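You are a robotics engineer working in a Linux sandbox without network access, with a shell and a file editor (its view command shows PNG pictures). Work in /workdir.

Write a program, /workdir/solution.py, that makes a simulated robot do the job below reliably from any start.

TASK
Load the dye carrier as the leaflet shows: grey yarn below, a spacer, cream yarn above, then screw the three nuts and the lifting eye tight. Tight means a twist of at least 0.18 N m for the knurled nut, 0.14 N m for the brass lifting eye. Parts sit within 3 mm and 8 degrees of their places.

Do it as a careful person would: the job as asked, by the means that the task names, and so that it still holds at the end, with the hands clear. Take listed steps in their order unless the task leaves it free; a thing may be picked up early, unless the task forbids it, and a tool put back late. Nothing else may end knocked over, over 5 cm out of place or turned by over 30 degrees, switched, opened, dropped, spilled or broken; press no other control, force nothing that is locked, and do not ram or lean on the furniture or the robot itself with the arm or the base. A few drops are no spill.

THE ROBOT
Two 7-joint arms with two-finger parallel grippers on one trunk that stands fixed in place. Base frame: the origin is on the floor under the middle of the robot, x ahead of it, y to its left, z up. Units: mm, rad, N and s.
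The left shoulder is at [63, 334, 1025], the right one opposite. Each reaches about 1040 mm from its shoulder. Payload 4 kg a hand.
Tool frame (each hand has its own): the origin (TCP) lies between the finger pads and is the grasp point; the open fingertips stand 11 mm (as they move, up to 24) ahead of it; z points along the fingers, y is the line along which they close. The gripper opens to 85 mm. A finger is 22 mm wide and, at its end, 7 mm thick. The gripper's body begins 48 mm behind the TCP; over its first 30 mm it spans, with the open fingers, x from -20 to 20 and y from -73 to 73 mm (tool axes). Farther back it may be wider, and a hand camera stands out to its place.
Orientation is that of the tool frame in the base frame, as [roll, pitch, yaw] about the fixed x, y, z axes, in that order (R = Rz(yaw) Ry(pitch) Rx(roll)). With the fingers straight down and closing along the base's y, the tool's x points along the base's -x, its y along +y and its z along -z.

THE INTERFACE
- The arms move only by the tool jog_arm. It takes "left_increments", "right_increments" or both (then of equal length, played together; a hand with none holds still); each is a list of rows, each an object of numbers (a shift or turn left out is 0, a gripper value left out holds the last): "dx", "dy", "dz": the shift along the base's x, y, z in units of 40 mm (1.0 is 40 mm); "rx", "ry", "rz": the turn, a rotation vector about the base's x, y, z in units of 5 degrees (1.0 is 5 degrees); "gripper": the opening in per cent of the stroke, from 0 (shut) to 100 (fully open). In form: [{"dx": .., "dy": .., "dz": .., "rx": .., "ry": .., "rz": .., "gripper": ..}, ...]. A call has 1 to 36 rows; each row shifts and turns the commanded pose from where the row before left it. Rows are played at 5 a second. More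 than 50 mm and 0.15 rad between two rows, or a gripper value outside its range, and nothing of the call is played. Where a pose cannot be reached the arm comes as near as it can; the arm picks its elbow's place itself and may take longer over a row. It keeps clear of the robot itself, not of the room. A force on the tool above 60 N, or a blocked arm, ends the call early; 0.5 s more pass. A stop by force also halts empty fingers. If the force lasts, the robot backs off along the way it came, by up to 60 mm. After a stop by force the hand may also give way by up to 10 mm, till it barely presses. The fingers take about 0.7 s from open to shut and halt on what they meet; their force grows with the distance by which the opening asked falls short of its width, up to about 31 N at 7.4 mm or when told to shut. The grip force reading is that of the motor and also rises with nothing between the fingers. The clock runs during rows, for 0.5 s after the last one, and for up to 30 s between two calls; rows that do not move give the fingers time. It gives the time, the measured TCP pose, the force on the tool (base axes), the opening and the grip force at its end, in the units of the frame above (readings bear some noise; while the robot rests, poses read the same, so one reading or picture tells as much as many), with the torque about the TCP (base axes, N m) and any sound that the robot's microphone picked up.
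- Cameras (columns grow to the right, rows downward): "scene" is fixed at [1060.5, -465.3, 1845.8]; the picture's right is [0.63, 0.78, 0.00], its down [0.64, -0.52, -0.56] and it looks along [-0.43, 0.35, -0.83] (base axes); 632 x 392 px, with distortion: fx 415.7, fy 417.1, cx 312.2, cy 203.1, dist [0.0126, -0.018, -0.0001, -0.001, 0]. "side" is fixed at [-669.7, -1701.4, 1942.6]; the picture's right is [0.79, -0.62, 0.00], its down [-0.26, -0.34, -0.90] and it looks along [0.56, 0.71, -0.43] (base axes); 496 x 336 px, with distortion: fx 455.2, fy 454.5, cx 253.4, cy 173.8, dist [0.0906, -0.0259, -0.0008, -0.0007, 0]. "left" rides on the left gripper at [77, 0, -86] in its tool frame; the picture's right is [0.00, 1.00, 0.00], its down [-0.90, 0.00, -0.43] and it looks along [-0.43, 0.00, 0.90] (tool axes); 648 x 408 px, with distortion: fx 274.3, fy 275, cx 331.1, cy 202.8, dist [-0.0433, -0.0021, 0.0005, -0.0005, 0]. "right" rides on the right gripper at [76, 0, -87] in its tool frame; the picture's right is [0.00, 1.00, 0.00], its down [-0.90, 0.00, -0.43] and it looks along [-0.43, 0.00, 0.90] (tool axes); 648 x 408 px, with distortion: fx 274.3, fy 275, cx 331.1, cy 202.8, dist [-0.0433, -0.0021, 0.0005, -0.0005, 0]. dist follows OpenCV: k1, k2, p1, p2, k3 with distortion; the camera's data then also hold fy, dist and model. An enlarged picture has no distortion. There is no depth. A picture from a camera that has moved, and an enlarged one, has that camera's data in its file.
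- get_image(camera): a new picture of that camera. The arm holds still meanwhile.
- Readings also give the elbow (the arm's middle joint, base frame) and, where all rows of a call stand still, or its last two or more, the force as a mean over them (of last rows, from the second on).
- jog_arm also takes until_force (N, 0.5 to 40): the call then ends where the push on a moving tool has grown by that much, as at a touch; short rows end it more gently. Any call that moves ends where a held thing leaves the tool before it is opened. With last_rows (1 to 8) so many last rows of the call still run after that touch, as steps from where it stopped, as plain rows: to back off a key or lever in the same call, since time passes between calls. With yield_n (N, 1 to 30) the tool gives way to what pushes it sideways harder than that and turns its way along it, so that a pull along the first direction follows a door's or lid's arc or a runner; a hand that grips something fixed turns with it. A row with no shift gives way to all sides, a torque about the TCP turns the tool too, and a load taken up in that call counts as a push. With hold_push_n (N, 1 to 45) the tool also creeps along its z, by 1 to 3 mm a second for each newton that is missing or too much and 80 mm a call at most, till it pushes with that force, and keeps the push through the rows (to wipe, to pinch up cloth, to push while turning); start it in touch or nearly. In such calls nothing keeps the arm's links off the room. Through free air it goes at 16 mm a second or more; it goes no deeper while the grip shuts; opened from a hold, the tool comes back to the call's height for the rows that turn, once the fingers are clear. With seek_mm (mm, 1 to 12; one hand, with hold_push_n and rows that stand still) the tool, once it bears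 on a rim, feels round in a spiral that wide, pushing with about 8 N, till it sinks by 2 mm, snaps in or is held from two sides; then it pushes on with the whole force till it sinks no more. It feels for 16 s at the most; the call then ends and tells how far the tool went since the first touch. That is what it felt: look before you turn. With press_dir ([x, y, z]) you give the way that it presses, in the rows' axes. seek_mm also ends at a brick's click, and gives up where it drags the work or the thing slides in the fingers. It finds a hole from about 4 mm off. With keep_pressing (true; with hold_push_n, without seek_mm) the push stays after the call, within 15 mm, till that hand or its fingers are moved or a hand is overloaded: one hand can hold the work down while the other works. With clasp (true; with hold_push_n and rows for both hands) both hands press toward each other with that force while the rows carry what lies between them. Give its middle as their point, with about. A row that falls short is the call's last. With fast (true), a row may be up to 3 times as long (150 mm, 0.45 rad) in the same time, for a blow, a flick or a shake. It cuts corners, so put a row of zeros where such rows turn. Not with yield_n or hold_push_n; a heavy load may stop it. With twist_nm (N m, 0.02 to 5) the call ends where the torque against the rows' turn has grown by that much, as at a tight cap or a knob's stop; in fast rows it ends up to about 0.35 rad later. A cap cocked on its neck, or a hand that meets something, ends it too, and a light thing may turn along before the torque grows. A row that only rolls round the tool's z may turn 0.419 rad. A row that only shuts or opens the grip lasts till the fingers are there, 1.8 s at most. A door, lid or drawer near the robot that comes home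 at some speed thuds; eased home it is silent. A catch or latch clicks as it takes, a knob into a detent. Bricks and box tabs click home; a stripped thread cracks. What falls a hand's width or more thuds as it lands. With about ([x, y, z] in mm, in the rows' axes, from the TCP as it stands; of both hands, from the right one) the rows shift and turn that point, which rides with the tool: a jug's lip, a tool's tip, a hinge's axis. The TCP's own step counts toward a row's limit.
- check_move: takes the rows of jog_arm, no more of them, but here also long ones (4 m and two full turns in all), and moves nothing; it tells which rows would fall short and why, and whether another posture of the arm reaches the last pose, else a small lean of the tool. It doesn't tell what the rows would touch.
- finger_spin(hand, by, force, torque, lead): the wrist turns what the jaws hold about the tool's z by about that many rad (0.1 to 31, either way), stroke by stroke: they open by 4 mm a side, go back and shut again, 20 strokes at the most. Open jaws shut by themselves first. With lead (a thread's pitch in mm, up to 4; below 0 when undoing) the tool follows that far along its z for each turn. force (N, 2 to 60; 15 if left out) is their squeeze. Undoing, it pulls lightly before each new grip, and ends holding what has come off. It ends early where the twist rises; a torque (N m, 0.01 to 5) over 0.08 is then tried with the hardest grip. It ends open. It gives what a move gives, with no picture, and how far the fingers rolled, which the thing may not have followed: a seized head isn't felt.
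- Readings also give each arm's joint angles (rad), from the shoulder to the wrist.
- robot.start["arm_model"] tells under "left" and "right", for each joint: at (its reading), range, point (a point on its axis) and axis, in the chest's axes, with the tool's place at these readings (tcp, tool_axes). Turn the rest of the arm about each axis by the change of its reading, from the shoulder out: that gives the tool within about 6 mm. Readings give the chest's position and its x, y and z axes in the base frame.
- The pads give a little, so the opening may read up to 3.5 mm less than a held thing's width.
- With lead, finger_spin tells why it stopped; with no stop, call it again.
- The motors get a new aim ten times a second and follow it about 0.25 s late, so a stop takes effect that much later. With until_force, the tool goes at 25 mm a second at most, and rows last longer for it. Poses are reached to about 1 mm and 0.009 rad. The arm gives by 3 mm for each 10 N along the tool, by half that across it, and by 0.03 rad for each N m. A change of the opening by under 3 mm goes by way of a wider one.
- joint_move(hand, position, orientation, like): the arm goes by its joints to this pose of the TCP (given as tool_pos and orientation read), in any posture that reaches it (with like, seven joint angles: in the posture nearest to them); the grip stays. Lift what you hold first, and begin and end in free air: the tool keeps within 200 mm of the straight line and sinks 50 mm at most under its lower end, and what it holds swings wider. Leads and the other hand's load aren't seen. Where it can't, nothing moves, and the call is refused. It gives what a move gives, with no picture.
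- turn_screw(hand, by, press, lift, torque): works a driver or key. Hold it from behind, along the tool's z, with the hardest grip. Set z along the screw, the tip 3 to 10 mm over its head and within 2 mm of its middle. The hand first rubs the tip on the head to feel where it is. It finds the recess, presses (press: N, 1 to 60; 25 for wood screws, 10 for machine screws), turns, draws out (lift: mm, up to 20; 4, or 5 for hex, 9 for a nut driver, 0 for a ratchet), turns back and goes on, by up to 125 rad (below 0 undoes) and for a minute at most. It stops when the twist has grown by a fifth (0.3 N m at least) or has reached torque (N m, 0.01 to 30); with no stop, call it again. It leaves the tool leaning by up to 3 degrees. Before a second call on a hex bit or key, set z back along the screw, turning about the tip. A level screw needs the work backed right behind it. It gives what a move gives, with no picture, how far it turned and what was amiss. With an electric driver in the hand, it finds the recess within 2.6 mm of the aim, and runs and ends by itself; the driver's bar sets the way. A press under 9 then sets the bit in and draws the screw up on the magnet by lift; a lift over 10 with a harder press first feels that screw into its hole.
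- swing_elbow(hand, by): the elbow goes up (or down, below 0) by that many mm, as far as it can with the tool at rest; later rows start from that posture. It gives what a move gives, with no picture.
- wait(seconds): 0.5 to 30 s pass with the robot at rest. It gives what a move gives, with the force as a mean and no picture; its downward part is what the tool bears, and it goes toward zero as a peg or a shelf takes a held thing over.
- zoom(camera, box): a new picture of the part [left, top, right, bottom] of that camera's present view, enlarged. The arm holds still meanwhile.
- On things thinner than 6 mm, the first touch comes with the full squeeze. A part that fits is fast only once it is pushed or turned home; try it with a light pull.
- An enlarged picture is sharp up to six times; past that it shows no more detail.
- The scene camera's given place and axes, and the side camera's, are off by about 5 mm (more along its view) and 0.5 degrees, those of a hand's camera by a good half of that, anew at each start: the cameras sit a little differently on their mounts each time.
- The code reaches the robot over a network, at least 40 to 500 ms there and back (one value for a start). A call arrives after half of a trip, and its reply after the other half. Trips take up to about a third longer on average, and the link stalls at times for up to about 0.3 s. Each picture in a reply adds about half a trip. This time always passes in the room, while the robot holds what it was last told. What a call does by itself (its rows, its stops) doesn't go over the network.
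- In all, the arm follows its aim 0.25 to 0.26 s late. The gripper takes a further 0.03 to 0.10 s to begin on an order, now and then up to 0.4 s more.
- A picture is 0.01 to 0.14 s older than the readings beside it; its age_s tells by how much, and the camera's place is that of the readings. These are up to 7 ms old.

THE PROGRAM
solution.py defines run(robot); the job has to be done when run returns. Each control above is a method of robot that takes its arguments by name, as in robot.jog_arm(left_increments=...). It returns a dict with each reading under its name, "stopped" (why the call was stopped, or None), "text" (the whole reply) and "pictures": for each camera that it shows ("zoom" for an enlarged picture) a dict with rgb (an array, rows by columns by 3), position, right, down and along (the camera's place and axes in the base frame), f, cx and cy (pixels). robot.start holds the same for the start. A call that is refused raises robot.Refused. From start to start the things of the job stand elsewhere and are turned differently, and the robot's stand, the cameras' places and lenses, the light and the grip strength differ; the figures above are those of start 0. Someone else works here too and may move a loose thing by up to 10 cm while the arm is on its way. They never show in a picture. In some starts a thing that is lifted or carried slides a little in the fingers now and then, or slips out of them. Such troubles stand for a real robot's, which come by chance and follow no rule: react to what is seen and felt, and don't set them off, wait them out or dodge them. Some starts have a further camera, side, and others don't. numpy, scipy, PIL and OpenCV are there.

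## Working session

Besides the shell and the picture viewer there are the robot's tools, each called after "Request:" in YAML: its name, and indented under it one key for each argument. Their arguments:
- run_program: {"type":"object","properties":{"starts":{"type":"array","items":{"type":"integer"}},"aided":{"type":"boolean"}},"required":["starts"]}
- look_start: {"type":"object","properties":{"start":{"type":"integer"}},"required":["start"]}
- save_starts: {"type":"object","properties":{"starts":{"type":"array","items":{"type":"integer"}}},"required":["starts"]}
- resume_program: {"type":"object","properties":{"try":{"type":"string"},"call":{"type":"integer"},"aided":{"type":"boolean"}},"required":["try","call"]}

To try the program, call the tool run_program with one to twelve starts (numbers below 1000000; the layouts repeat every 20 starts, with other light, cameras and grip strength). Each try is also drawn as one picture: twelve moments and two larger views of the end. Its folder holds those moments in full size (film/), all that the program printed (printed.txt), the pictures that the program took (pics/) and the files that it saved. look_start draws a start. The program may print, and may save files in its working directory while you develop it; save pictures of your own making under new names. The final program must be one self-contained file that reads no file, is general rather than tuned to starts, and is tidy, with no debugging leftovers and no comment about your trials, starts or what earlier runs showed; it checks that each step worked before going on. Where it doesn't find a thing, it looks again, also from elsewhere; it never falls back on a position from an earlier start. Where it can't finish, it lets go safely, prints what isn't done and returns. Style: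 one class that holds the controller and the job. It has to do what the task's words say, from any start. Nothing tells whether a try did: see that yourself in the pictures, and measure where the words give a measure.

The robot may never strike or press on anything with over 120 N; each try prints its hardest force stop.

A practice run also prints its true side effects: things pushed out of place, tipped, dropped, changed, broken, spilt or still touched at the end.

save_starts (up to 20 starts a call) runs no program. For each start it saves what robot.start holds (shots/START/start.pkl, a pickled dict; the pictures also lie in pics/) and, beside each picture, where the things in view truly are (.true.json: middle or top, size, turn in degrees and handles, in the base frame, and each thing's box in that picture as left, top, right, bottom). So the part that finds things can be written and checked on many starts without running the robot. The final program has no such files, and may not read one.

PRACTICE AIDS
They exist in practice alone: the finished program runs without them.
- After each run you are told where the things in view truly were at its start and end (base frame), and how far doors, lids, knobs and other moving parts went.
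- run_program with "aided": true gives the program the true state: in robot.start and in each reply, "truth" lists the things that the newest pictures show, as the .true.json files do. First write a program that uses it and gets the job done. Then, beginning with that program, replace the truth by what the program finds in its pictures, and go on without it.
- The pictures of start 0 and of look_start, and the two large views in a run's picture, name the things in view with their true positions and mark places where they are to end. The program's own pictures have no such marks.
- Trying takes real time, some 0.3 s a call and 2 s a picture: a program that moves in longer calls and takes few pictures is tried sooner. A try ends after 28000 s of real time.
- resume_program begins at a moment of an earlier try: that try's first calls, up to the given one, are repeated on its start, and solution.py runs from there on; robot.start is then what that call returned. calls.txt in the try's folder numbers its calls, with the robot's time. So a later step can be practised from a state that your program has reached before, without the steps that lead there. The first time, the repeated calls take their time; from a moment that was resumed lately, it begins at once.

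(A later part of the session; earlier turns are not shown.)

```bash
cd /workdir; ls; wc -l src/*; cat build.sh; cat src/a_head.py src/b_arms.py
```

```text
base.py
build.sh
data.py
ds.py
geo.py
leaf.py
mk.py
mont.py
mounts.pkl
off.py
off2.py
pics
plantest.py
rlog.py
runs
shots
solution.py
src
src_aided
start0
summ.py
t_cal.py
t_hold.py
t_hold2.py
t_ly.py
t_ly2.py
t_ly3.py
t_parts.py
t_seat.py
t_sight.py
t_surv.py
t_yarn.py
  268 src/a_head.py
  106 src/b_arms.py
  293 src/c_plan.py
  125 src/d_fit.py
  232 src/d_see.py
   72 src/d_stub.py
  284 src/e_job.py
   35 src/z_dev.py
   56 src/z_tip.py
 1471 total
#!/bin/bash
# build.sh dev [extra.py] | final
cd /workdir
cat src/a_head.py <(echo) src/b_arms.py src/c_plan.py src/d_fit.py src/d_see.py src/e_job.py | cat -s > /dev/null
python3 - "$@" <<'PY'
import sys,re
s='\n\n'.join(open(f'src/{n}.py').read().rstrip('\n') for n in('a_head','b_arms','c_plan','d_fit','d_see','e_job'))+'\n'
if sys.argv[1]=='final': s=re.sub(r'^ *self\.note\(.*\n','',s,flags=re.M)
else: s+=open('src/z_dev.py').read()+''.join(open(f).read() for f in sys.argv[2:])
open('solution.py','w').write(s); compile(s,'solution.py','exec'); print(len(s.splitlines()),'lines')
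PY
"""Loads the dye carrier: grey yarn, spacers, cream yarn, three nuts and the lifting eye.

Lengths are in mm and angles in degrees. A pose is (x, y, z, yaw, tilt, roll) of the TCP: at
zero angles the fingers point down and the hand's camera is on the side away from the robot;
tilt leans the fingers toward the camera's side, about the line along which they close.
Things are found by fitting their outlines to the edges in the hand cameras' pictures.
"""
import itertools
from copy import copy
from types import SimpleNamespace as Record

import cv2
import numpy as np
from scipy.spatial.transform import Rotation

HANDS = {'left': 1, 'right': -1}
UP = np.array([0.0, 0.0, 1.0])
UPPER_ARM, FOREARM, WRIST_TO_TCP, REACH = 420.8, 314.4, 309.5, 722.0
POSTURE = [0.0, 0.15, 0.0, 1.3, 0.0, 1.5, 0.0]
GIVE = np.array([0.15, 0.15, 0.3])  # mm per N along the tool's axes

# Heights on the carrier count from the table top.
PLATE_RADIUS, PLATE_TOP = 82.0, 24.0
SPINDLE_CIRCLE, SPINDLE_TIP, POST_TIP = 50.0, 145.0, 178.0
POST = 3  # the spindles are rods 0 to 2
PITCH = 1.25
PATIENCE = 7  # setbacks in a row after which the job is given up
HOVER = 66.0  # how far over its grip the hand waits, and how far it lifts a part straight up

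# width: between the pads; grip: height of the fingertips over a standing part's foot; waist: how
# far from its foot a lying part is gripped; seat: height of the foot when the part is home;
# rest: the same where it only sits on the start of its thread.
KINDS = {
    'grey': Record(name='grey yarn', radius=25.5, height=48, width=51, grip=32, waist=24, seat=24, rest=24),
    'spacer': Record(name='spacer', radius=19, height=12, width=38, grip=2.5, waist=6, seat=72, rest=72),
    'cream': Record(name='cream yarn', radius=25.5, height=48, width=51, grip=32, waist=24, seat=84, rest=84),
    'nut': Record(name='nut', radius=19, height=18, width=29, grip=6, waist=3, seat=132, rest=139.4),
    'eye': Record(name='lifting eye', radius=17, height=50, width=26, grip=5, waist=8, seat=166.5, rest=174),
}
STACKS = [['grey', 'spacer', 'cream', 'nut']] * 3 + [['eye']]
FALLEN = {'grey': [90], 'spacer': [90], 'cream': [90], 'nut': [112, 180], 'eye': [105, 83]}  # leans in which a part can lie
TWIST = {'nut': 0.30, 'eye': 0.26}  # N m, with a margin over what counts as tight

# Round things as drums (radius, bottom, top) on one axis; a negative radius is a bore.
DRUMS = {
    'grey': [(25.5, 3.3, 44.6), (-6.7, 0.7, 47.3)],
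    'cream': [(25.5, 3.3, 44.6), (-10.4, 0.7, 47.5)],
    'spacer': [(19, 0.8, 10.8), (-6.5, 0.8, 11)],
    'nut': [(19, 1.2, 1.6), (13.9, 10, 16.4), (-4.4, 1, 16.8)],
    'eye': [(12.7, 0.5, 17.4)],
    'plate': [(PLATE_RADIUS, 20.6, 21.2)],
    'spindle': [(5.9, PLATE_TOP, 128), (4, 130, 144)],
    'post': [(6, PLATE_TOP, 164), (4.1, 166, 177)],
    'easel': [],
}
RING_HEIGHT, RING_RADIUS, RING_TUBE = 33.0, 13.0, 3.7
EASEL = Record(half_width=210.0, half_depth=96.0, lean=153.0, height=265.0)

# Middle and spread of brightness, warmth and greenness, counted from those of the table's wood.
STEEL = (0.4, -0.37, -0.03), (0.9, 0.17, 0.09)
COLOURS = {
    'grey': ((-0.18, -0.35, -0.03), (0.62, 0.15, 0.09)),
    'cream': ((0.58, -0.21, 0.0), (0.55, 0.14, 0.08)),
    'spacer': ((0.1, 0.8, -0.13), (0.9, 0.4, 0.12)),
    'eye': ((0.15, 0.4, 0.16), (1.1, 0.36, 0.1)),
    'easel': ((0.55, -0.3, -0.02), (0.7, 0.17, 0.08)),
    'nut': STEEL, 'plate': STEEL, 'spindle': STEEL, 'post': STEEL,
}
SHADE = np.array([(-0.35, 0, 0), (0.35, 0.05, 0)])
CONTRAST = np.float32([1, 3, 4])


def axes(pose):
    """The tool's axes, as columns, for one pose or many."""
    angles = np.asarray(pose, float)[..., 3:] * [1, -1, 1]
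    return Rotation.from_euler('ZYZ', angles, degrees=True).as_matrix() * [1, -1, -1]


def rotation(vector):
    return Rotation.from_rotvec(vector, degrees=True).as_matrix()


def heading(angle):
    """Level unit vectors that point in the given directions."""
    angle = np.radians(angle)
    return np.stack([np.cos(angle), np.sin(angle), np.zeros_like(angle)], -1)


def bearing(vector):
    return np.degrees(np.arctan2(vector[..., 1], vector[..., 0]))


def wrap(angle, period=360):
    return (angle + period / 2) % period - period / 2


def unit(vector):
    return vector / np.maximum(np.linalg.norm(vector, axis=-1, keepdims=True), 1e-9)


def apart(first, second):
    """The level distance between two points."""
    return np.hypot(first[0] - second[0], first[1] - second[1])


def grid(xs, ys, zs=(0.0,)):
    return np.stack(np.meshgrid(xs, ys, zs, indexing='ij'), -1).reshape(-1, 3)


def cheapest(plans):
    return min(filter(None, plans), key=lambda plan: plan.cost, default=None)


def fingertip(opening):
    """How far the fingertips stand ahead of the TCP."""
    return np.sqrt(57.5 ** 2 - (opening / 2 - 5.7) ** 2) - 33


def raised(pose, by):
    return pose + np.array([0, 0, by, 0, 0, 0])


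def between(start, end, step=40.0, turn=8.0):
    """Evenly spaced poses after start, up to and including end."""
    change = end - start
    count = max(np.linalg.norm(change[:3]) / step, np.hypot(change[4], abs(change[3]) + abs(change[5])) / turn)
    return np.linspace(start, end, int(np.ceil(count - 1e-6)) + 1 if count > 1 else 2)[1:]


def thing(kind, foot, yaw=0.0, lean=0.0, spin=0.0):
    """A thing at a place; its axis, the frame's z, leans toward the direction yaw."""
    frame = Rotation.from_euler('ZYZ', [yaw, lean, spin], degrees=True).as_matrix()
    return Record(kind=kind, foot=np.array(foot, float), frame=frame)


def resting(kind, middle, yaw, lean):
    """A part that stands or lies on a level surface, with its middle over the given point of it."""
    cosine, sine, _ = heading(float(lean))
    height = max(0, *(radius * abs(sine) - level * cosine for radius, *levels in DRUMS[kind] for level in levels))
    ring_on_edge = kind == 'eye' and 45 < lean < 90
    return thing(kind, middle + UP * height - heading(float(yaw)) * sine * KINDS[kind].height / 2, yaw, lean, 90 * ring_on_edge)


def middle_of(part):
    return part.foot + part.frame[:, 2] * KINDS[part.kind].height / 2


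def yaw_of(item):
    return bearing(item.frame[:, 1]) - 90


def lying(part):
    return part.frame[2, 2] < 0.9


def width_of(part):
    return 2 * KINDS['nut'].radius if part.kind == 'nut' and lying(part) else KINDS[part.kind].width


def askew(part, yaw):
    """How far a hand at this yaw has to turn to be square to the part."""
    if abs(part.frame[2, 2]) < 0.9:
        return wrap(bearing(part.frame[:, 2]) - yaw, 180)
    return wrap(yaw_of(part) + 90 - yaw, 180) if part.kind == 'eye' else 0.0


def upright_at(part, pose):
    """The tilt at which the hand would hold the part upright, having gripped it in this pose."""
    lean = np.degrees(np.arctan2(part.frame[:, 2] @ heading(pose[3]), part.frame[2, 2]))
    return 15 + wrap(pose[4] + lean - 15, 360 if part.kind in TWIST else 180)


def vertical(tilt):
    """The way up, in the axes of a tilted tool."""
    return axes([0, 0, 0, 0, tilt, 0])[2]


def moved(body, shift, turn=(0, 0, 0)):
    """The things of a body, turned about the foot of the first and shifted."""
    turn, pivot = rotation(turn), body[0].foot
    return [Record(kind=item.kind, foot=pivot + shift + turn @ (item.foot - pivot), frame=turn @ item.frame) for item in body]


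def ring_line():
    """Points on the middle line of the eye's ring, whose hole looks along x."""
    return RING_RADIUS * heading(np.arange(0, 360, 10.0))[:, ::-1] + UP * RING_HEIGHT


def outline(item, camera):
    """Points on the lines that a thing shows to a camera, and their outward normals across the view."""
    camera, lines = (camera - item.foot) @ item.frame, []
    for radius, bottom, top in DRUMS[item.kind]:
        radial = heading(np.linspace(0, 360, int(14 + 1.4 * abs(radius)), endpoint=False))
        for level, side in (bottom, -1), (top, 1):
            lines.append((abs(radius) * radial + UP * level, np.cross(UP, radial), radius * radial + max(radius, 0) * side * UP))
        if 0 < radius < np.hypot(*camera[:2]):
            half = np.degrees(np.arccos(radius / np.hypot(*camera[:2])))
            levels = np.arange(bottom + 1.5, top, 2 + (top - bottom) / 20)[:, None]
            lines += [(radius * side + UP * levels, UP, side) for side in heading(bearing(camera) + np.array([half, -half]))]
    if item.kind == 'eye':
        ray = unit(UP * RING_HEIGHT - camera)
        sides = Rotation.from_rotvec(np.arange(0, 360, 24.0)[:, None] * ray, degrees=True).apply(unit(np.cross(ray, [1, 2, 3])))
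        lines += [(ring_line() + RING_TUBE * side, np.cross(ray, side), side) for side in sides]
    if item.kind == 'easel':
        front, width = -EASEL.half_depth, np.array([0, EASEL.half_width, 0])
        foot, top, back = np.array([[front, 0, 0], [front + EASEL.lean, 0, EASEL.height], [-front, 0, 0]])
        lines += [(np.linspace(end - width, end + width, 24), width, out) for end, out in ((foot, foot - top), (top, top - foot))]
        lines += [(np.linspace(foot, end, 16) + side, end - foot, side) for end in (top, back) for side in (width, -width)]
    points, along, outward = (np.vstack([np.broadcast_to(line[k], line[0].shape) for line in lines]) for k in range(3))
    normals = unit(np.cross(points - camera, along))
    normals *= np.sign((normals * outward).sum(1, keepdims=True))
    return points @ item.frame.T + item.foot, normals @ item.frame.T


def hidden(points, camera, item):
    """Which of the points a round thing hides from the camera."""
    points = (points - item.foot) @ item.frame
    rays = (camera - item.foot) @ item.frame - points + 1e-6
    result = np.zeros(len(points), bool)
    for radius, bottom, top in DRUMS[item.kind]:
        first, last = np.sort(np.clip(([bottom + 0.1, top - 0.1] - points[:, 2:]) / rays[:, 2:], 0, 1)).T
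        nearest = np.clip(-(points * rays)[:, :2].sum(1) / (rays[:, :2] ** 2).sum(1), first, last)
        result |= (last > first) & (np.linalg.norm((points + nearest[:, None] * rays)[:, :2], axis=1) < radius - 0.2)
    if item.kind == 'eye':
        offsets, rays = ring_line() - points[:, None], unit(rays)[:, None]
        offsets -= np.maximum((offsets * rays).sum(2, keepdims=True), 0) * rays
        result |= np.linalg.norm(offsets, axis=2).min(1) < RING_TUBE - 0.1
    return result


def colour_of(item):
    """Middle and spread of a thing's colour; the ends of a lying part are in the shade."""
    return np.array(COLOURS[item.kind]) + lying(item) * SHADE


def likeness(colours, middle, spread):
    """From 0 to 1, how well colours match a wanted one."""
    return 1 / (1 + (((colours - middle) / spread) ** 2).sum(-1) ** 3)


def saturated(strength):
    return strength ** 2 / (strength ** 2 + 0.09)


class CarrierLoader:
    """Drives both arms, finds the parts with the hand cameras and loads the carrier."""

    def __init__(self, robot):
        self.robot = robot
        self.state = robot.start
        self.random = np.random.default_rng(0)
        chest = np.array(robot.start['chest position'])
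        self.shoulder = {hand: chest + [*robot.start['arm_model'][hand]['point'][0][:2], 0] for hand in HANDS}
        self.aim = {hand: self.measured(hand) for hand in HANDS}
        self.pose = {}
        self.held = {hand: None for hand in HANDS}
        self.mount = {hand: np.zeros(6) for hand in HANDS}
        self.lens = {hand: self.lens_of(hand) for hand in HANDS}
        self.wood = {}
        self.table = 850.0
        self.carrier = None
        self.easel = np.zeros((0, 4))
        self.spots = []
        self.doubts = []
        self.parts = []
        self.loaded = [[] for _ in STACKS]
        self.tight = set()

    # ---------------------------------------------------------------- arms

    def reading(self, hand, name):
        return np.array(self.state[f'{hand}_{name}'], float)

    def measured(self, hand):
        turn = Rotation.from_euler('xyz', self.reading(hand, 'orientation'))
        return self.reading(hand, 'tool_pos'), turn.as_matrix()

    def opening(self, hand):
        return float(self.reading(hand, 'gripper_width'))

    def rows(self, hand, steps, limit):
        """Turns poses, openings and pauses (None) into rows; also gives the aim after each."""
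        place, frame = self.aim[hand]
        rows, aims = [], []
        for step in steps:
            if step is None or np.ndim(step) == 0:
                rows.append({'dx': 0.0} if step is None else {'gripper': float(np.clip(step / 0.85, 0, 100))})
                aims.append((place, frame))
                continue
            turn = Rotation.from_matrix(axes(step) @ frame.T).as_rotvec()
            count = int(max(np.linalg.norm(step[:3] - place) / 48, np.linalg.norm(turn) / limit)) + 1
            for left in range(count, 0, -1):
                shift = np.round((step[:3] - place) / left, 1)
                place, frame = place + shift, Rotation.from_rotvec(turn / count).as_matrix() @ frame
                values = [*(shift / 40), *(np.degrees(turn) / count / 5)]
                rows.append(dict(zip(('dx', 'dy', 'dz', 'rx', 'ry', 'rz'), map(float, values))))
                aims.append((place, frame))
        return rows, aims

    def play(self, hand, steps, **options):
        """Plays the steps. Returns None, or why they ended early."""
        rows, aims = self.rows(hand, steps, 0.44 if options.get('fast') else 0.148)
        poses = np.array([self.pose[hand]] + [step for step in steps if np.ndim(step) == 1])
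        for first in range(0, len(rows), 36):
            self.state = self.robot.jog_arm(**{f'{hand}_increments': rows[first:first + 36]}, **options)
            place, frame = self.measured(hand)
            why = self.state['stopped'] or ('out of reach' if 'out of reach' in self.state['text'] else None)
            if why:
                off = np.linalg.norm(poses[:, :3] - place, axis=1) + 100 * np.linalg.norm(axes(poses) - frame, axis=(1, 2))
                self.aim[hand] = place, frame
                self.pose[hand] = np.r_[place, poses[off.argmin(), 3:]]
                return why
            self.aim[hand] = aims[first:first + 36][-1]
        self.pose[hand] = poses[-1]
        self.track_aim(hand)
        return None

    def track_aim(self, hand):
        """Draws the remembered aim toward the one that the pose and force readings imply."""
        (place, frame), (aim, aim_frame) = self.measured(hand), self.aim[hand]
        unloaded = place - frame @ (GIVE * (self.reading(hand, 'ft_force') @ frame))
        turn = Rotation.from_matrix(frame @ aim_frame.T).as_rotvec() - 0.03 * self.reading(hand, 'torque')
        self.aim[hand] = aim + 0.25 * (unloaded - aim), Rotation.from_rotvec(0.25 * turn).as_matrix() @ aim_frame

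    def move(self, hand, *poses, **options):
        """Goes in straight lines through the poses."""
        steps, last = [], self.pose[hand]
        for pose in poses:
            steps += [None] * bool(steps) + list(between(last, pose))
            last = pose
        return self.play(hand, steps, **options)

    def grip(self, hand, opening):
        self.play(hand, [opening, None])
        return self.opening(hand)

    def rest_pose(self, hand):
        return np.array([340, HANDS[hand] * 390, self.table + 370, 0, 10, 0], float)

    def reset_posture(self, hand):
        """Lifts the hand and brings it to rest with the elbow up and the wrist in mid-range."""
        place, frame = self.aim[hand] = self.measured(hand)
        rest = self.rest_pose(hand)
        shift = np.r_[min(0, 420 - place[0]), 0, max(0, rest[2] - place[2])]
        count = int(np.linalg.norm(shift) / 40) + 1
        row = {'dx': shift[0] / count / 40, 'dz': shift[2] / count / 40}
        self.robot.jog_arm(**{f'{hand}_increments': [row] * count})
        orientation = Rotation.from_matrix(axes(rest)).as_euler('xyz').tolist()
        self.state = self.robot.joint_move(hand=hand, position=rest[:3].tolist(), orientation=orientation, like=POSTURE)
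        self.aim[hand], self.pose[hand] = self.measured(hand), rest

    def at_rest(self, hand):
        return np.abs(self.pose[hand] - self.rest_pose(hand)).max() < 5

    def take_turn(self, hand):
        """Sends the other hand to rest so that this one has the table to itself."""
        for other in HANDS:
            if other != hand and not self.at_rest(other):
                self.travel(other, self.rest_pose(other))

    def travel(self, hand, goal):
        """Goes to the goal by a free route; it stops short where a held part is lost."""
        for _ in range(3):
            why = self.move(hand, *self.route(hand, goal))
            if not why or (self.held[hand] and not self.holds(hand)):
                return
            self.reset_posture(hand)
            if 'out of reach' not in why:
                break
        raise RuntimeError(f'the {hand} arm could not get to where it was needed')

    def holds(self, hand):
        return self.opening(hand) > 6 and self.reading(hand, 'grip_force') > 8
```

```bash
cd /workdir; cat src/c_plan.py src/z_dev.py
```

```text
    # ---------------------------------------------------------------- room to move

    def rod(self, index):
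        """The foot of a spindle, or of the post, at the level of the table."""
        centre = np.r_[self.carrier[:2], self.table]
        return centre if index == POST else centre + SPINDLE_CIRCLE * heading(self.carrier[2] + 120.0 * index)

    def tip(self, index):
        return self.rod(index) + UP * (POST_TIP if index == POST else SPINDLE_TIP)

    @staticmethod
    def drum(foot, radius, height):
        """Small spheres (x, y, z, radius) that outline an upright cylinder."""
        ring = heading(np.linspace(0, 360, int(radius * 0.6) + 2)[1:])
        rims = [foot + ring * (radius - 1) + UP * z for z in np.arange(height - 1, 0, -24)]
        points = np.vstack(rims + [foot + ring[::2] * radius / 2 + UP * (height - 1)])
        return np.c_[points, np.full(len(points), 1.5)]

    def obstacles(self, without=None):
        """All that stands on the table, as spheres; without is a part or a rod's top part to leave out."""
        groups = [self.easel]
        for part in self.parts:
            size = KINDS[part.kind]
            if part is not without and lying(part):
                groups.append(self.drum(self.surface(middle_of(part)), np.hypot(size.radius, size.height / 2), 2 * size.radius))
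            elif part is not without:
                groups.append(self.drum(part.foot, size.radius, size.height))
        if self.carrier is not None:
            groups.append(self.drum(self.rod(POST), PLATE_RADIUS, PLATE_TOP))
            for index, stack in enumerate(self.loaded):
                tip = self.tip(index)
                groups.append(np.array([[*(tip - UP * z), 4 if z < 14 else 6] for z in range(3, 125, 8)]))
                for kind in stack[:-1] if without == index else stack:
                    size = KINDS[kind]
                    groups.append(self.drum(self.rod(index) + UP * size.seat, size.radius, size.height))
        return np.vstack(groups)

    def clearance(self, hand, poses, opening, spheres):
        """For each pose, about how far the hand, wrist and forearm stay from the spheres and the table."""
        poses = np.atleast_2d(poses)
        frames = axes(poses)
        wrists = poses[:, :3] - WRIST_TO_TCP * frames[:, :, 2]
        low, high = np.minimum(poses[:, :3], wrists).min(0) - 130, np.maximum(poses[:, :3], wrists).max(0) + 130
        tall = spheres[spheres[:, 2] > wrists[:, 2].min() - 110]
        spheres = spheres[((spheres[:, :3] > low) & (spheres[:, :3] < high)).all(1)]
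        x, y, z = np.moveaxis((spheres[None, :, :3] - poses[:, None, :3]) @ frames, 2, 0)
        y, half, behind = np.abs(y), opening / 2, fingertip(opening) - z

        def solid(*faces):
            return np.max(faces, axis=0)

        outer = np.interp(behind, [7, 9, 28, 45, 60, 90], [half + 8, half + 14, half + 15, half + 32, half + 33, 73])
        fingers = solid(np.abs(x) - np.interp(behind, [28, 38], [11, 20]), 0.8 * (y - outer), -behind,
                        np.minimum(half - y, z + 48), -z - 110)
        body = solid(np.hypot(x, y) - np.interp(z, [-150, -120], [49, 43]), z + 80, -z - WRIST_TO_TCP - 50)
        fittings = solid(x - 100, -x - 53, y - 22, z + 80, -z - 140)
        module = solid(x - 82, -x, y - 50, z + 130, -z - 200)
        gaps = (np.min([fingers, body, fittings, module], axis=0) - spheres[:, 3]).min(1, initial=99.0)
        inward = unit(self.shoulder[hand] - wrists)[:, None]
        offsets = tall[None, :, :3] - wrists[:, None]
        along = np.clip((offsets * inward).sum(2, keepdims=True), 0, FOREARM)
        forearm = np.linalg.norm(offsets - along * inward, axis=2) - 48 - tall[:, 3]
        corners = poses[:, 2:3] + frames[:, 2] @ np.array([[-53, 0, -80], [100, 0, -80]]).T
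        return np.min([gaps, forearm.min(1, initial=99.0), corners.min(1) - self.table], axis=0)

    def slack(self, hand, poses):
        """For each pose, the reach to spare; negative where the arm or wrist cannot take it."""
        poses = np.atleast_2d(poses)
        frames = axes(poses)
        along = frames[:, :, 2]
        span = poses[:, :3] - WRIST_TO_TCP * along - self.shoulder[hand]
        length = np.linalg.norm(span, axis=1)
        cosine = (length ** 2 + FOREARM ** 2 - UPPER_ARM ** 2) / (2 * length * FOREARM)
        rise = (np.arcsin(span[:, 2] / length) - np.arccos(np.clip(cosine, -1, 1)))[:, None]
        forearm, sideways = heading(bearing(span)) * np.cos(rise) + UP * np.sin(rise), heading(bearing(span) + 90)
        bend = np.degrees(np.arccos(np.clip((forearm * along).sum(1), -1, 1)))
        swivel = np.degrees(np.arctan2(np.abs((along * sideways).sum(1)), (along * np.cross(sideways, forearm)).sum(1)))
        twist = np.maximum(np.abs(poses[:, 3] + poses[:, 5] - bearing(span)), np.abs(bearing((forearm[:, None] @ frames)[:, 0])))
        return np.min([REACH - length, length - 290, 5 * (112 - bend), 5 * (bend - 15),
                       3 * (45 + bend - swivel), 3 * (150 - twist)], axis=0)

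    def margins(self, hand, poses, spheres):
        """Clearance of the hand and of what it holds, at each pose of a route."""
        gaps = self.clearance(hand, poses, self.opening(hand), spheres)
        lowest, part = poses[:, 2] - 28, self.held[hand]
        for level in (0, KINDS[part.kind].height) if part else ():
            radius = KINDS[part.kind].radius
            ends = poses[:, :3] + axes(poses) @ (part.offset + level * vertical(part.tilt))
            ends[:, 2] -= radius * np.abs(heading(part.tilt - poses[:, 4])[:, 1])
            offsets = spheres[None, :, :3] - ends[:, None]
            away = np.maximum(np.linalg.norm(offsets[..., :2], axis=2) - radius, -offsets[..., 2])
            gaps, lowest = np.minimum(gaps, (away - spheres[:, 3]).min(1)), np.minimum(lowest, ends[:, 2])
        return np.minimum(gaps, lowest - self.table - 45)

    def route(self, hand, goal):
        """The corner poses of a short route that stays in reach and keeps clear of things."""
        spheres, ends = self.obstacles(), np.array([self.pose[hand], goal])
        end_gaps, least_slack = self.margins(hand, ends, spheres), min(0, self.slack(hand, ends).min() - 3)

        def free(first, second):
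            poses = between(first, second, 10, 5)
            away = np.linalg.norm(poses[:, None] - ends, axis=2)
            needed = np.minimum(wanted, (end_gaps - 2 + 0.05 * away).min(1))
            return self.slack(hand, poses).min() >= least_slack and all(
                (self.margins(hand, poses[k::4], spheres) >= needed[k::4]).all() for k in range(min(4, len(poses))))

        def length(poses):
            return np.linalg.norm(np.diff(poses, axis=0) * [1, 1, 1, 4, 4, 4], axis=1).sum()

        wanted = 18
        if free(*ends):
            return [goal]
        trees, found = ([[ends[0]]], [[goal]]), []
        spread = np.array([70, 70, 60, 25, 0 if self.held[hand] else 8, 0])
        for count in range(4000):
            wanted = 18 if count < 1200 or found else 8
            grown, other = trees[count % 2], trees[1 - count % 2]
            branch = grown[int(len(grown) * self.random.uniform() ** 2)]
            corner = branch[-1] + (self.random.normal(size=6) + [0, 0, 0.8, 0, 0, 0]) * spread * self.random.uniform(0.2, 1.3)
            if corner[0] > ends[:, 0].min() - 90 and free(branch[-1], corner):
                grown.append(branch + [corner])
                partner = other[self.random.integers(len(other))]
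                if free(corner, partner[-1]):
                    poses = (grown[-1] + partner[::-1])[::-1 if count % 2 else 1]
                    for k in range(len(poses) - 2, 0, -1):
                        if free(poses[k - 1], poses[k + 1]):
                            del poses[k]
                    found.append(poses)
            if len(found) >= 10 or (found and count > 500):
                return min(found, key=length)[1:]
        raise RuntimeError(f'no free route for the {hand} arm')

    # ---------------------------------------------------------------- choice of grips

    @staticmethod
    def grip_offset(kind, tilt):
        """Where an upright part's foot lies in the tool frame when it is gripped at this tilt."""
        size, sine = KINDS[kind], np.sin(np.radians(tilt))
        shift = -12 * sine if size.grip < 10 else 0.0
        height = size.grip + (11 - abs(shift)) * abs(sine) * (size.grip < 10)
        return np.array([shift, 0, fingertip(size.width)]) - height * vertical(tilt)

    @staticmethod
    def pose_for(point, offset, yaw, tilt, roll=0.0):
        """The pose that brings a point of the tool frame to a point of the base frame."""
        pose = np.array([0, 0, 0, yaw, tilt, roll], float)
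        pose[:3] = point - axes(pose) @ offset
        return pose

    def yaws(self, hand, point, step=10):
        ahead = bearing(point - self.shoulder[hand])
        return ahead + np.arange(-140, 141, step), ahead

    @staticmethod
    def strain(slack, gap, turn):
        """The cost of working near the limit of reach, near other things and with a turned wrist."""
        return 0.4 * max(0, 20 - slack) + 2.5 * max(0, 10 - gap) + 0.04 * abs(turn)

    def grip_pose(self, part, yaw, tilt):
        """The pose in which the fingers close on a part that stands or lies."""
        if not lying(part):
            return self.pose_for(part.foot, self.grip_offset(part.kind, tilt), yaw, tilt)
        waist, (sine, _, cosine) = part.foot + part.frame[:, 2] * KINDS[part.kind].waist, np.abs(vertical(tilt))
        depth = min(10, (waist[2] - self.surface(waist)[2] - 2.5 - 11 * sine) / cosine)
        return self.pose_for(waist, np.array([0, 0, fingertip(width_of(part)) - depth]), yaw + askew(part, yaw), tilt)

    def pick_plan(self, hand, part, tilt):
        """The best way to take the part at this tilt, or None. A lying part is taken so that it can be stood up."""
        spheres, (yaws, ahead) = self.obstacles(without=part), self.yaws(hand, part.foot)
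        plans = []
        for yaw in yaws[[abs(askew(part, yaw)) < 25 for yaw in yaws]]:
            pose = self.grip_pose(part, yaw, tilt)
            poses = np.array([raised(pose, z) for z in (0, 20, 40, HOVER)])
            slack = self.slack(hand, poses).min()
            if slack > 0:
                gap = self.clearance(hand, poses, width_of(part) + 16, spheres).min()
                cost = self.strain(slack, gap, yaw - ahead) + 0.3 * abs(askew(part, pose[3])) + 0.25 * abs(tilt)
                cost += max(0, abs(upright_at(part, pose) - 20) - 35) + 0.02 * apart(part.foot, self.shoulder[hand])
                if gap > 2:
                    plans.append(Record(cost=cost, hand=hand, part=part, pose=pose))
        return cheapest(plans)

    def place_plan(self, hand, kind, index, offset, tilt):
        """The best way to put a held part on a rod, with the height of its foot on release; or None."""
        size, spheres, rod = KINDS[kind], self.obstacles(), self.rod(index)
        top = self.tip(index)[2] - self.table + 14
        heights = np.r_[size.rest, np.arange(size.rest + 4, min(size.rest + 64, top - 20), 4.0), top - 14, top]
        yaws, ahead = self.yaws(hand, rod)
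        plans = []
        for yaw in yaws:
            poses = np.array([raised(self.pose_for(rod, offset, yaw, tilt), z) for z in heights])
            slack = self.slack(hand, poses[[0, -1]]).min()
            if slack > 0:
                gaps = self.clearance(hand, poses, size.width + 10, spheres)
                gaps = np.minimum.accumulate(gaps[::-1])[::-1]
                for height, gap in zip(heights[:-2], gaps):
                    if gap > 3:
                        drop = height - size.rest
                        cost = self.strain(slack, gap + 3, yaw - ahead) + 0.3 * drop + 0.006 * drop ** 2
                        plans.append(Record(cost=cost, yaw=yaw, release=height))
        return cheapest(plans)

    def load_plan(self, kind, rods):
        """Shares the standing parts of a kind out among the rods and returns the easiest of those moves, or None."""
        parts = [part for part in self.parts if part.kind == kind and not lying(part)]
        moves = {pair: [] for pair in itertools.product(range(len(parts)), rods)}
        for hand, tilt in itertools.product(HANDS, (0, 8, 15, 22, 29, 36, -10, -20)):
            picks = [self.pick_plan(hand, part, tilt) for part in parts]
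            for index in rods if any(picks) else ():
                place = self.place_plan(hand, kind, index, self.grip_offset(kind, tilt), tilt)
                for number, pick in enumerate(picks):
                    if pick and place:
                        moves[number, index].append(Record(**vars(pick) | {'cost': pick.cost + place.cost, 'rod': index}))
        count = min(len(parts), len(rods))
        shares = [[cheapest(moves[pair]) for pair in zip(numbers, indices)]
                  for numbers in itertools.permutations(range(len(parts)), count)
                  for indices in itertools.combinations(rods, count)]
        return cheapest(min(shares, key=lambda share: sum(move.cost if move else 1000 for move in share)))

    def shift_plan(self, kind):
        """The best way to take any loose part of a kind, only to put it down again; or None."""
        parts = [part for part in self.parts if part.kind == kind]
        return cheapest(self.pick_plan(*choice) for choice in itertools.product(HANDS, parts, range(-35, 56, 5)))

    def down_plan(self, hand):
        """The best way to stand the held part on a free spot, as upright as the arm can hold it; or None."""
        part, spheres, plans = self.held[hand], self.obstacles(), []
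        size, spots = KINDS[part.kind], []
        for spot in self.spots:
            room = np.linalg.norm(spheres[:, :2] - spot[:2], axis=1).min() - size.radius
            if room > 12:
                cost = 0.03 * apart(spot, self.shoulder[hand]) + 0.3 * max(0, 50 - room) + self.random.uniform(0, 5)
                spots.append(Record(cost=cost, place=spot))
        for spot in sorted(spots, key=lambda spot: spot.cost)[:15]:
            yaws, ahead = self.yaws(hand, spot.place, 20)
            for yaw, tilt in itertools.product(yaws, {np.clip(part.tilt, -more, 30 + more) for more in (0, 10, 20, 28, 35)}):
                pose = self.pose_for(resting(part.kind, spot.place, yaw, part.tilt - tilt).foot, part.offset, yaw, tilt)
                poses = np.array([raised(pose, z) for z in (0, 30, HOVER)])
                slack = self.slack(hand, poses).min()
                if slack > 0:
                    gap = self.clearance(hand, poses, width_of(part) + 22, spheres).min()
                    if gap > 6:
                        plans.append(Record(cost=spot.cost + self.strain(slack, gap, yaw - ahead) + abs(part.tilt - tilt), pose=pose))
        return cheapest(plans)

    def stroke_offset(self, kind, tilt):
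        """Like grip_offset, for screwing: the eye is then held by its ring."""
        if kind == 'eye':
            return np.array([0, 0, fingertip(26) - 7]) - RING_HEIGHT * vertical(tilt)
        return self.grip_offset(kind, tilt)

    def stroke_plan(self, kind, index):
        """The best hand, tilt and range of yaw for screwing a part down, or None."""
        size, spheres = KINDS[kind], self.obstacles(without=index)
        foot = self.rod(index) + UP * size.seat
        least, most = (110, 110) if kind == 'eye' else (40, 180)
        plans = []
        for hand, tilt in itertools.product(HANDS, (0, 8, 15, 22, 29, 36)):
            yaws, _ = self.yaws(hand, foot, 5)
            poses = np.array([self.pose_for(foot, self.stroke_offset(kind, tilt), yaw, tilt) for yaw in yaws])
            free = (self.slack(hand, raised(poses, 25)) > 0) & (self.clearance(hand, poses, 44, spheres) > 4)
            for first in np.flatnonzero(free):
                length = np.argmin(np.r_[free[first:], False])
                span = min(5 * (length - 1), most)
                if span >= least:
                    high = yaws[first] + 2.5 * (length - 1) + span / 2
                    cost = 3000 / span + tilt * 0.5 + 15 * bool(tilt) - 0.01 * length + 6 * self.at_rest(hand)
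                    plans.append(Record(cost=cost, kind=kind, hand=hand, tilt=tilt, high=high, low=high - span))
        return cheapest(plans)

    def viewpoint(self, hand, point, distance, tilt, roll=0.0):
        """A free pose near the one asked for, with the point in front of the fingers; or None."""
        yaw = bearing(point - self.shoulder[hand])
        changes = sorted(itertools.product(range(-60, 61, 15), range(0, 50, 5), (0, 30, 60, 120)),
                         key=lambda change: abs(change[0]) / 3 + change[1] + change[2] / 4)
        poses = np.array([self.pose_for(point, np.array([10, 0, distance + back]), yaw + turn, min(60, tilt + lean), roll)
                          for turn, lean, back in changes])
        spheres = self.obstacles()
        for pose in poses[self.slack(hand, poses) > 5]:
            if self.margins(hand, pose[None], spheres)[0] > 20:
                return pose
        return None

    @staticmethod
    def easel_spheres(easel):
        """The leaflet's stand: a board that leans back over a flat base, with ribs behind it."""
        front, points = -EASEL.half_depth, []
        for side in np.linspace(-EASEL.half_width, EASEL.half_width, 22):
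            points += [(front + EASEL.lean * share, side, EASEL.height * share) for share in np.linspace(0, 1, 17)]
            points += [(depth, side, -3) for depth in np.linspace(front, -front, 10) if abs(side) > 200 or depth > 90]
            points += [(-front - 70 * share, side, 210 * share) for share in np.linspace(0, 1, 9) if 100 < abs(side) < 145]
        return np.c_[np.array(points) @ easel.frame.T + easel.foot, np.full(len(points), 7.0)]



# ---- development only
import json as _json, sys as _sys, time as _time
np.set_printoptions(suppress=True, linewidth=250, precision=2)
CAP = 2000
class _Cap(BaseException): pass
def _note(self, *a):
    with open('log.txt', 'a') as f:
        print(self.state['time_s'], *[round(float(x), 2) if isinstance(x, (float, np.floating)) else x for x in a], file=f)
CarrierLoader.note = _note
class _Spy:
    def __init__(s, robot): s.r = robot; s.job = None
    def __getattr__(s, name):
        f = getattr(s.r, name)
        if name in ('start', 'Refused'): return f
        def call(**k):
            j = s.job
            if j.state['time_s'] > CAP: raise _Cap
            r = f(**k)
            if name in ('zoom', 'get_image'):
                h = k['camera']; p, R = j.measured(h); part = j.held[h]
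                with open('pics.jsonl', 'a') as o:
                    print(_json.dumps(dict(hand=h, tag=_sys._getframe(2).f_code.co_name, p=p.tolist(), R=R.tolist(), pose=j.pose[h].tolist(), opening=j.opening(h),
                        truth=[t for t in r.get('truth', []) if 'size' in t], loaded=j.loaded, t=j.state['time_s'], carrier=None if j.carrier is None else j.carrier.tolist(), table=float(j.table),
                        mount=j.mount[h].tolist(), wood=j.wood[h].tolist() if h in j.wood else None, held=part and [part.kind, part.offset.tolist(), float(part.tilt)])), file=o)
            elif r.get('stopped') and 'torque grew' not in r['stopped'] and 'until_force' not in k or 'out of reach' in r['text']:
                j.note('STOP', name, (r.get('stopped') or r['text'][r['text'].index('out of reach'):])[:200])
            return r
        return call
def run(robot):
    spy = _Spy(robot); spy.job = job = CarrierLoader(spy)
    try: job.run()
    except _Cap: print('CAP', job.undone())
    print('time', job.state['time_s'], 'cpu', round(_time.process_time()))
```

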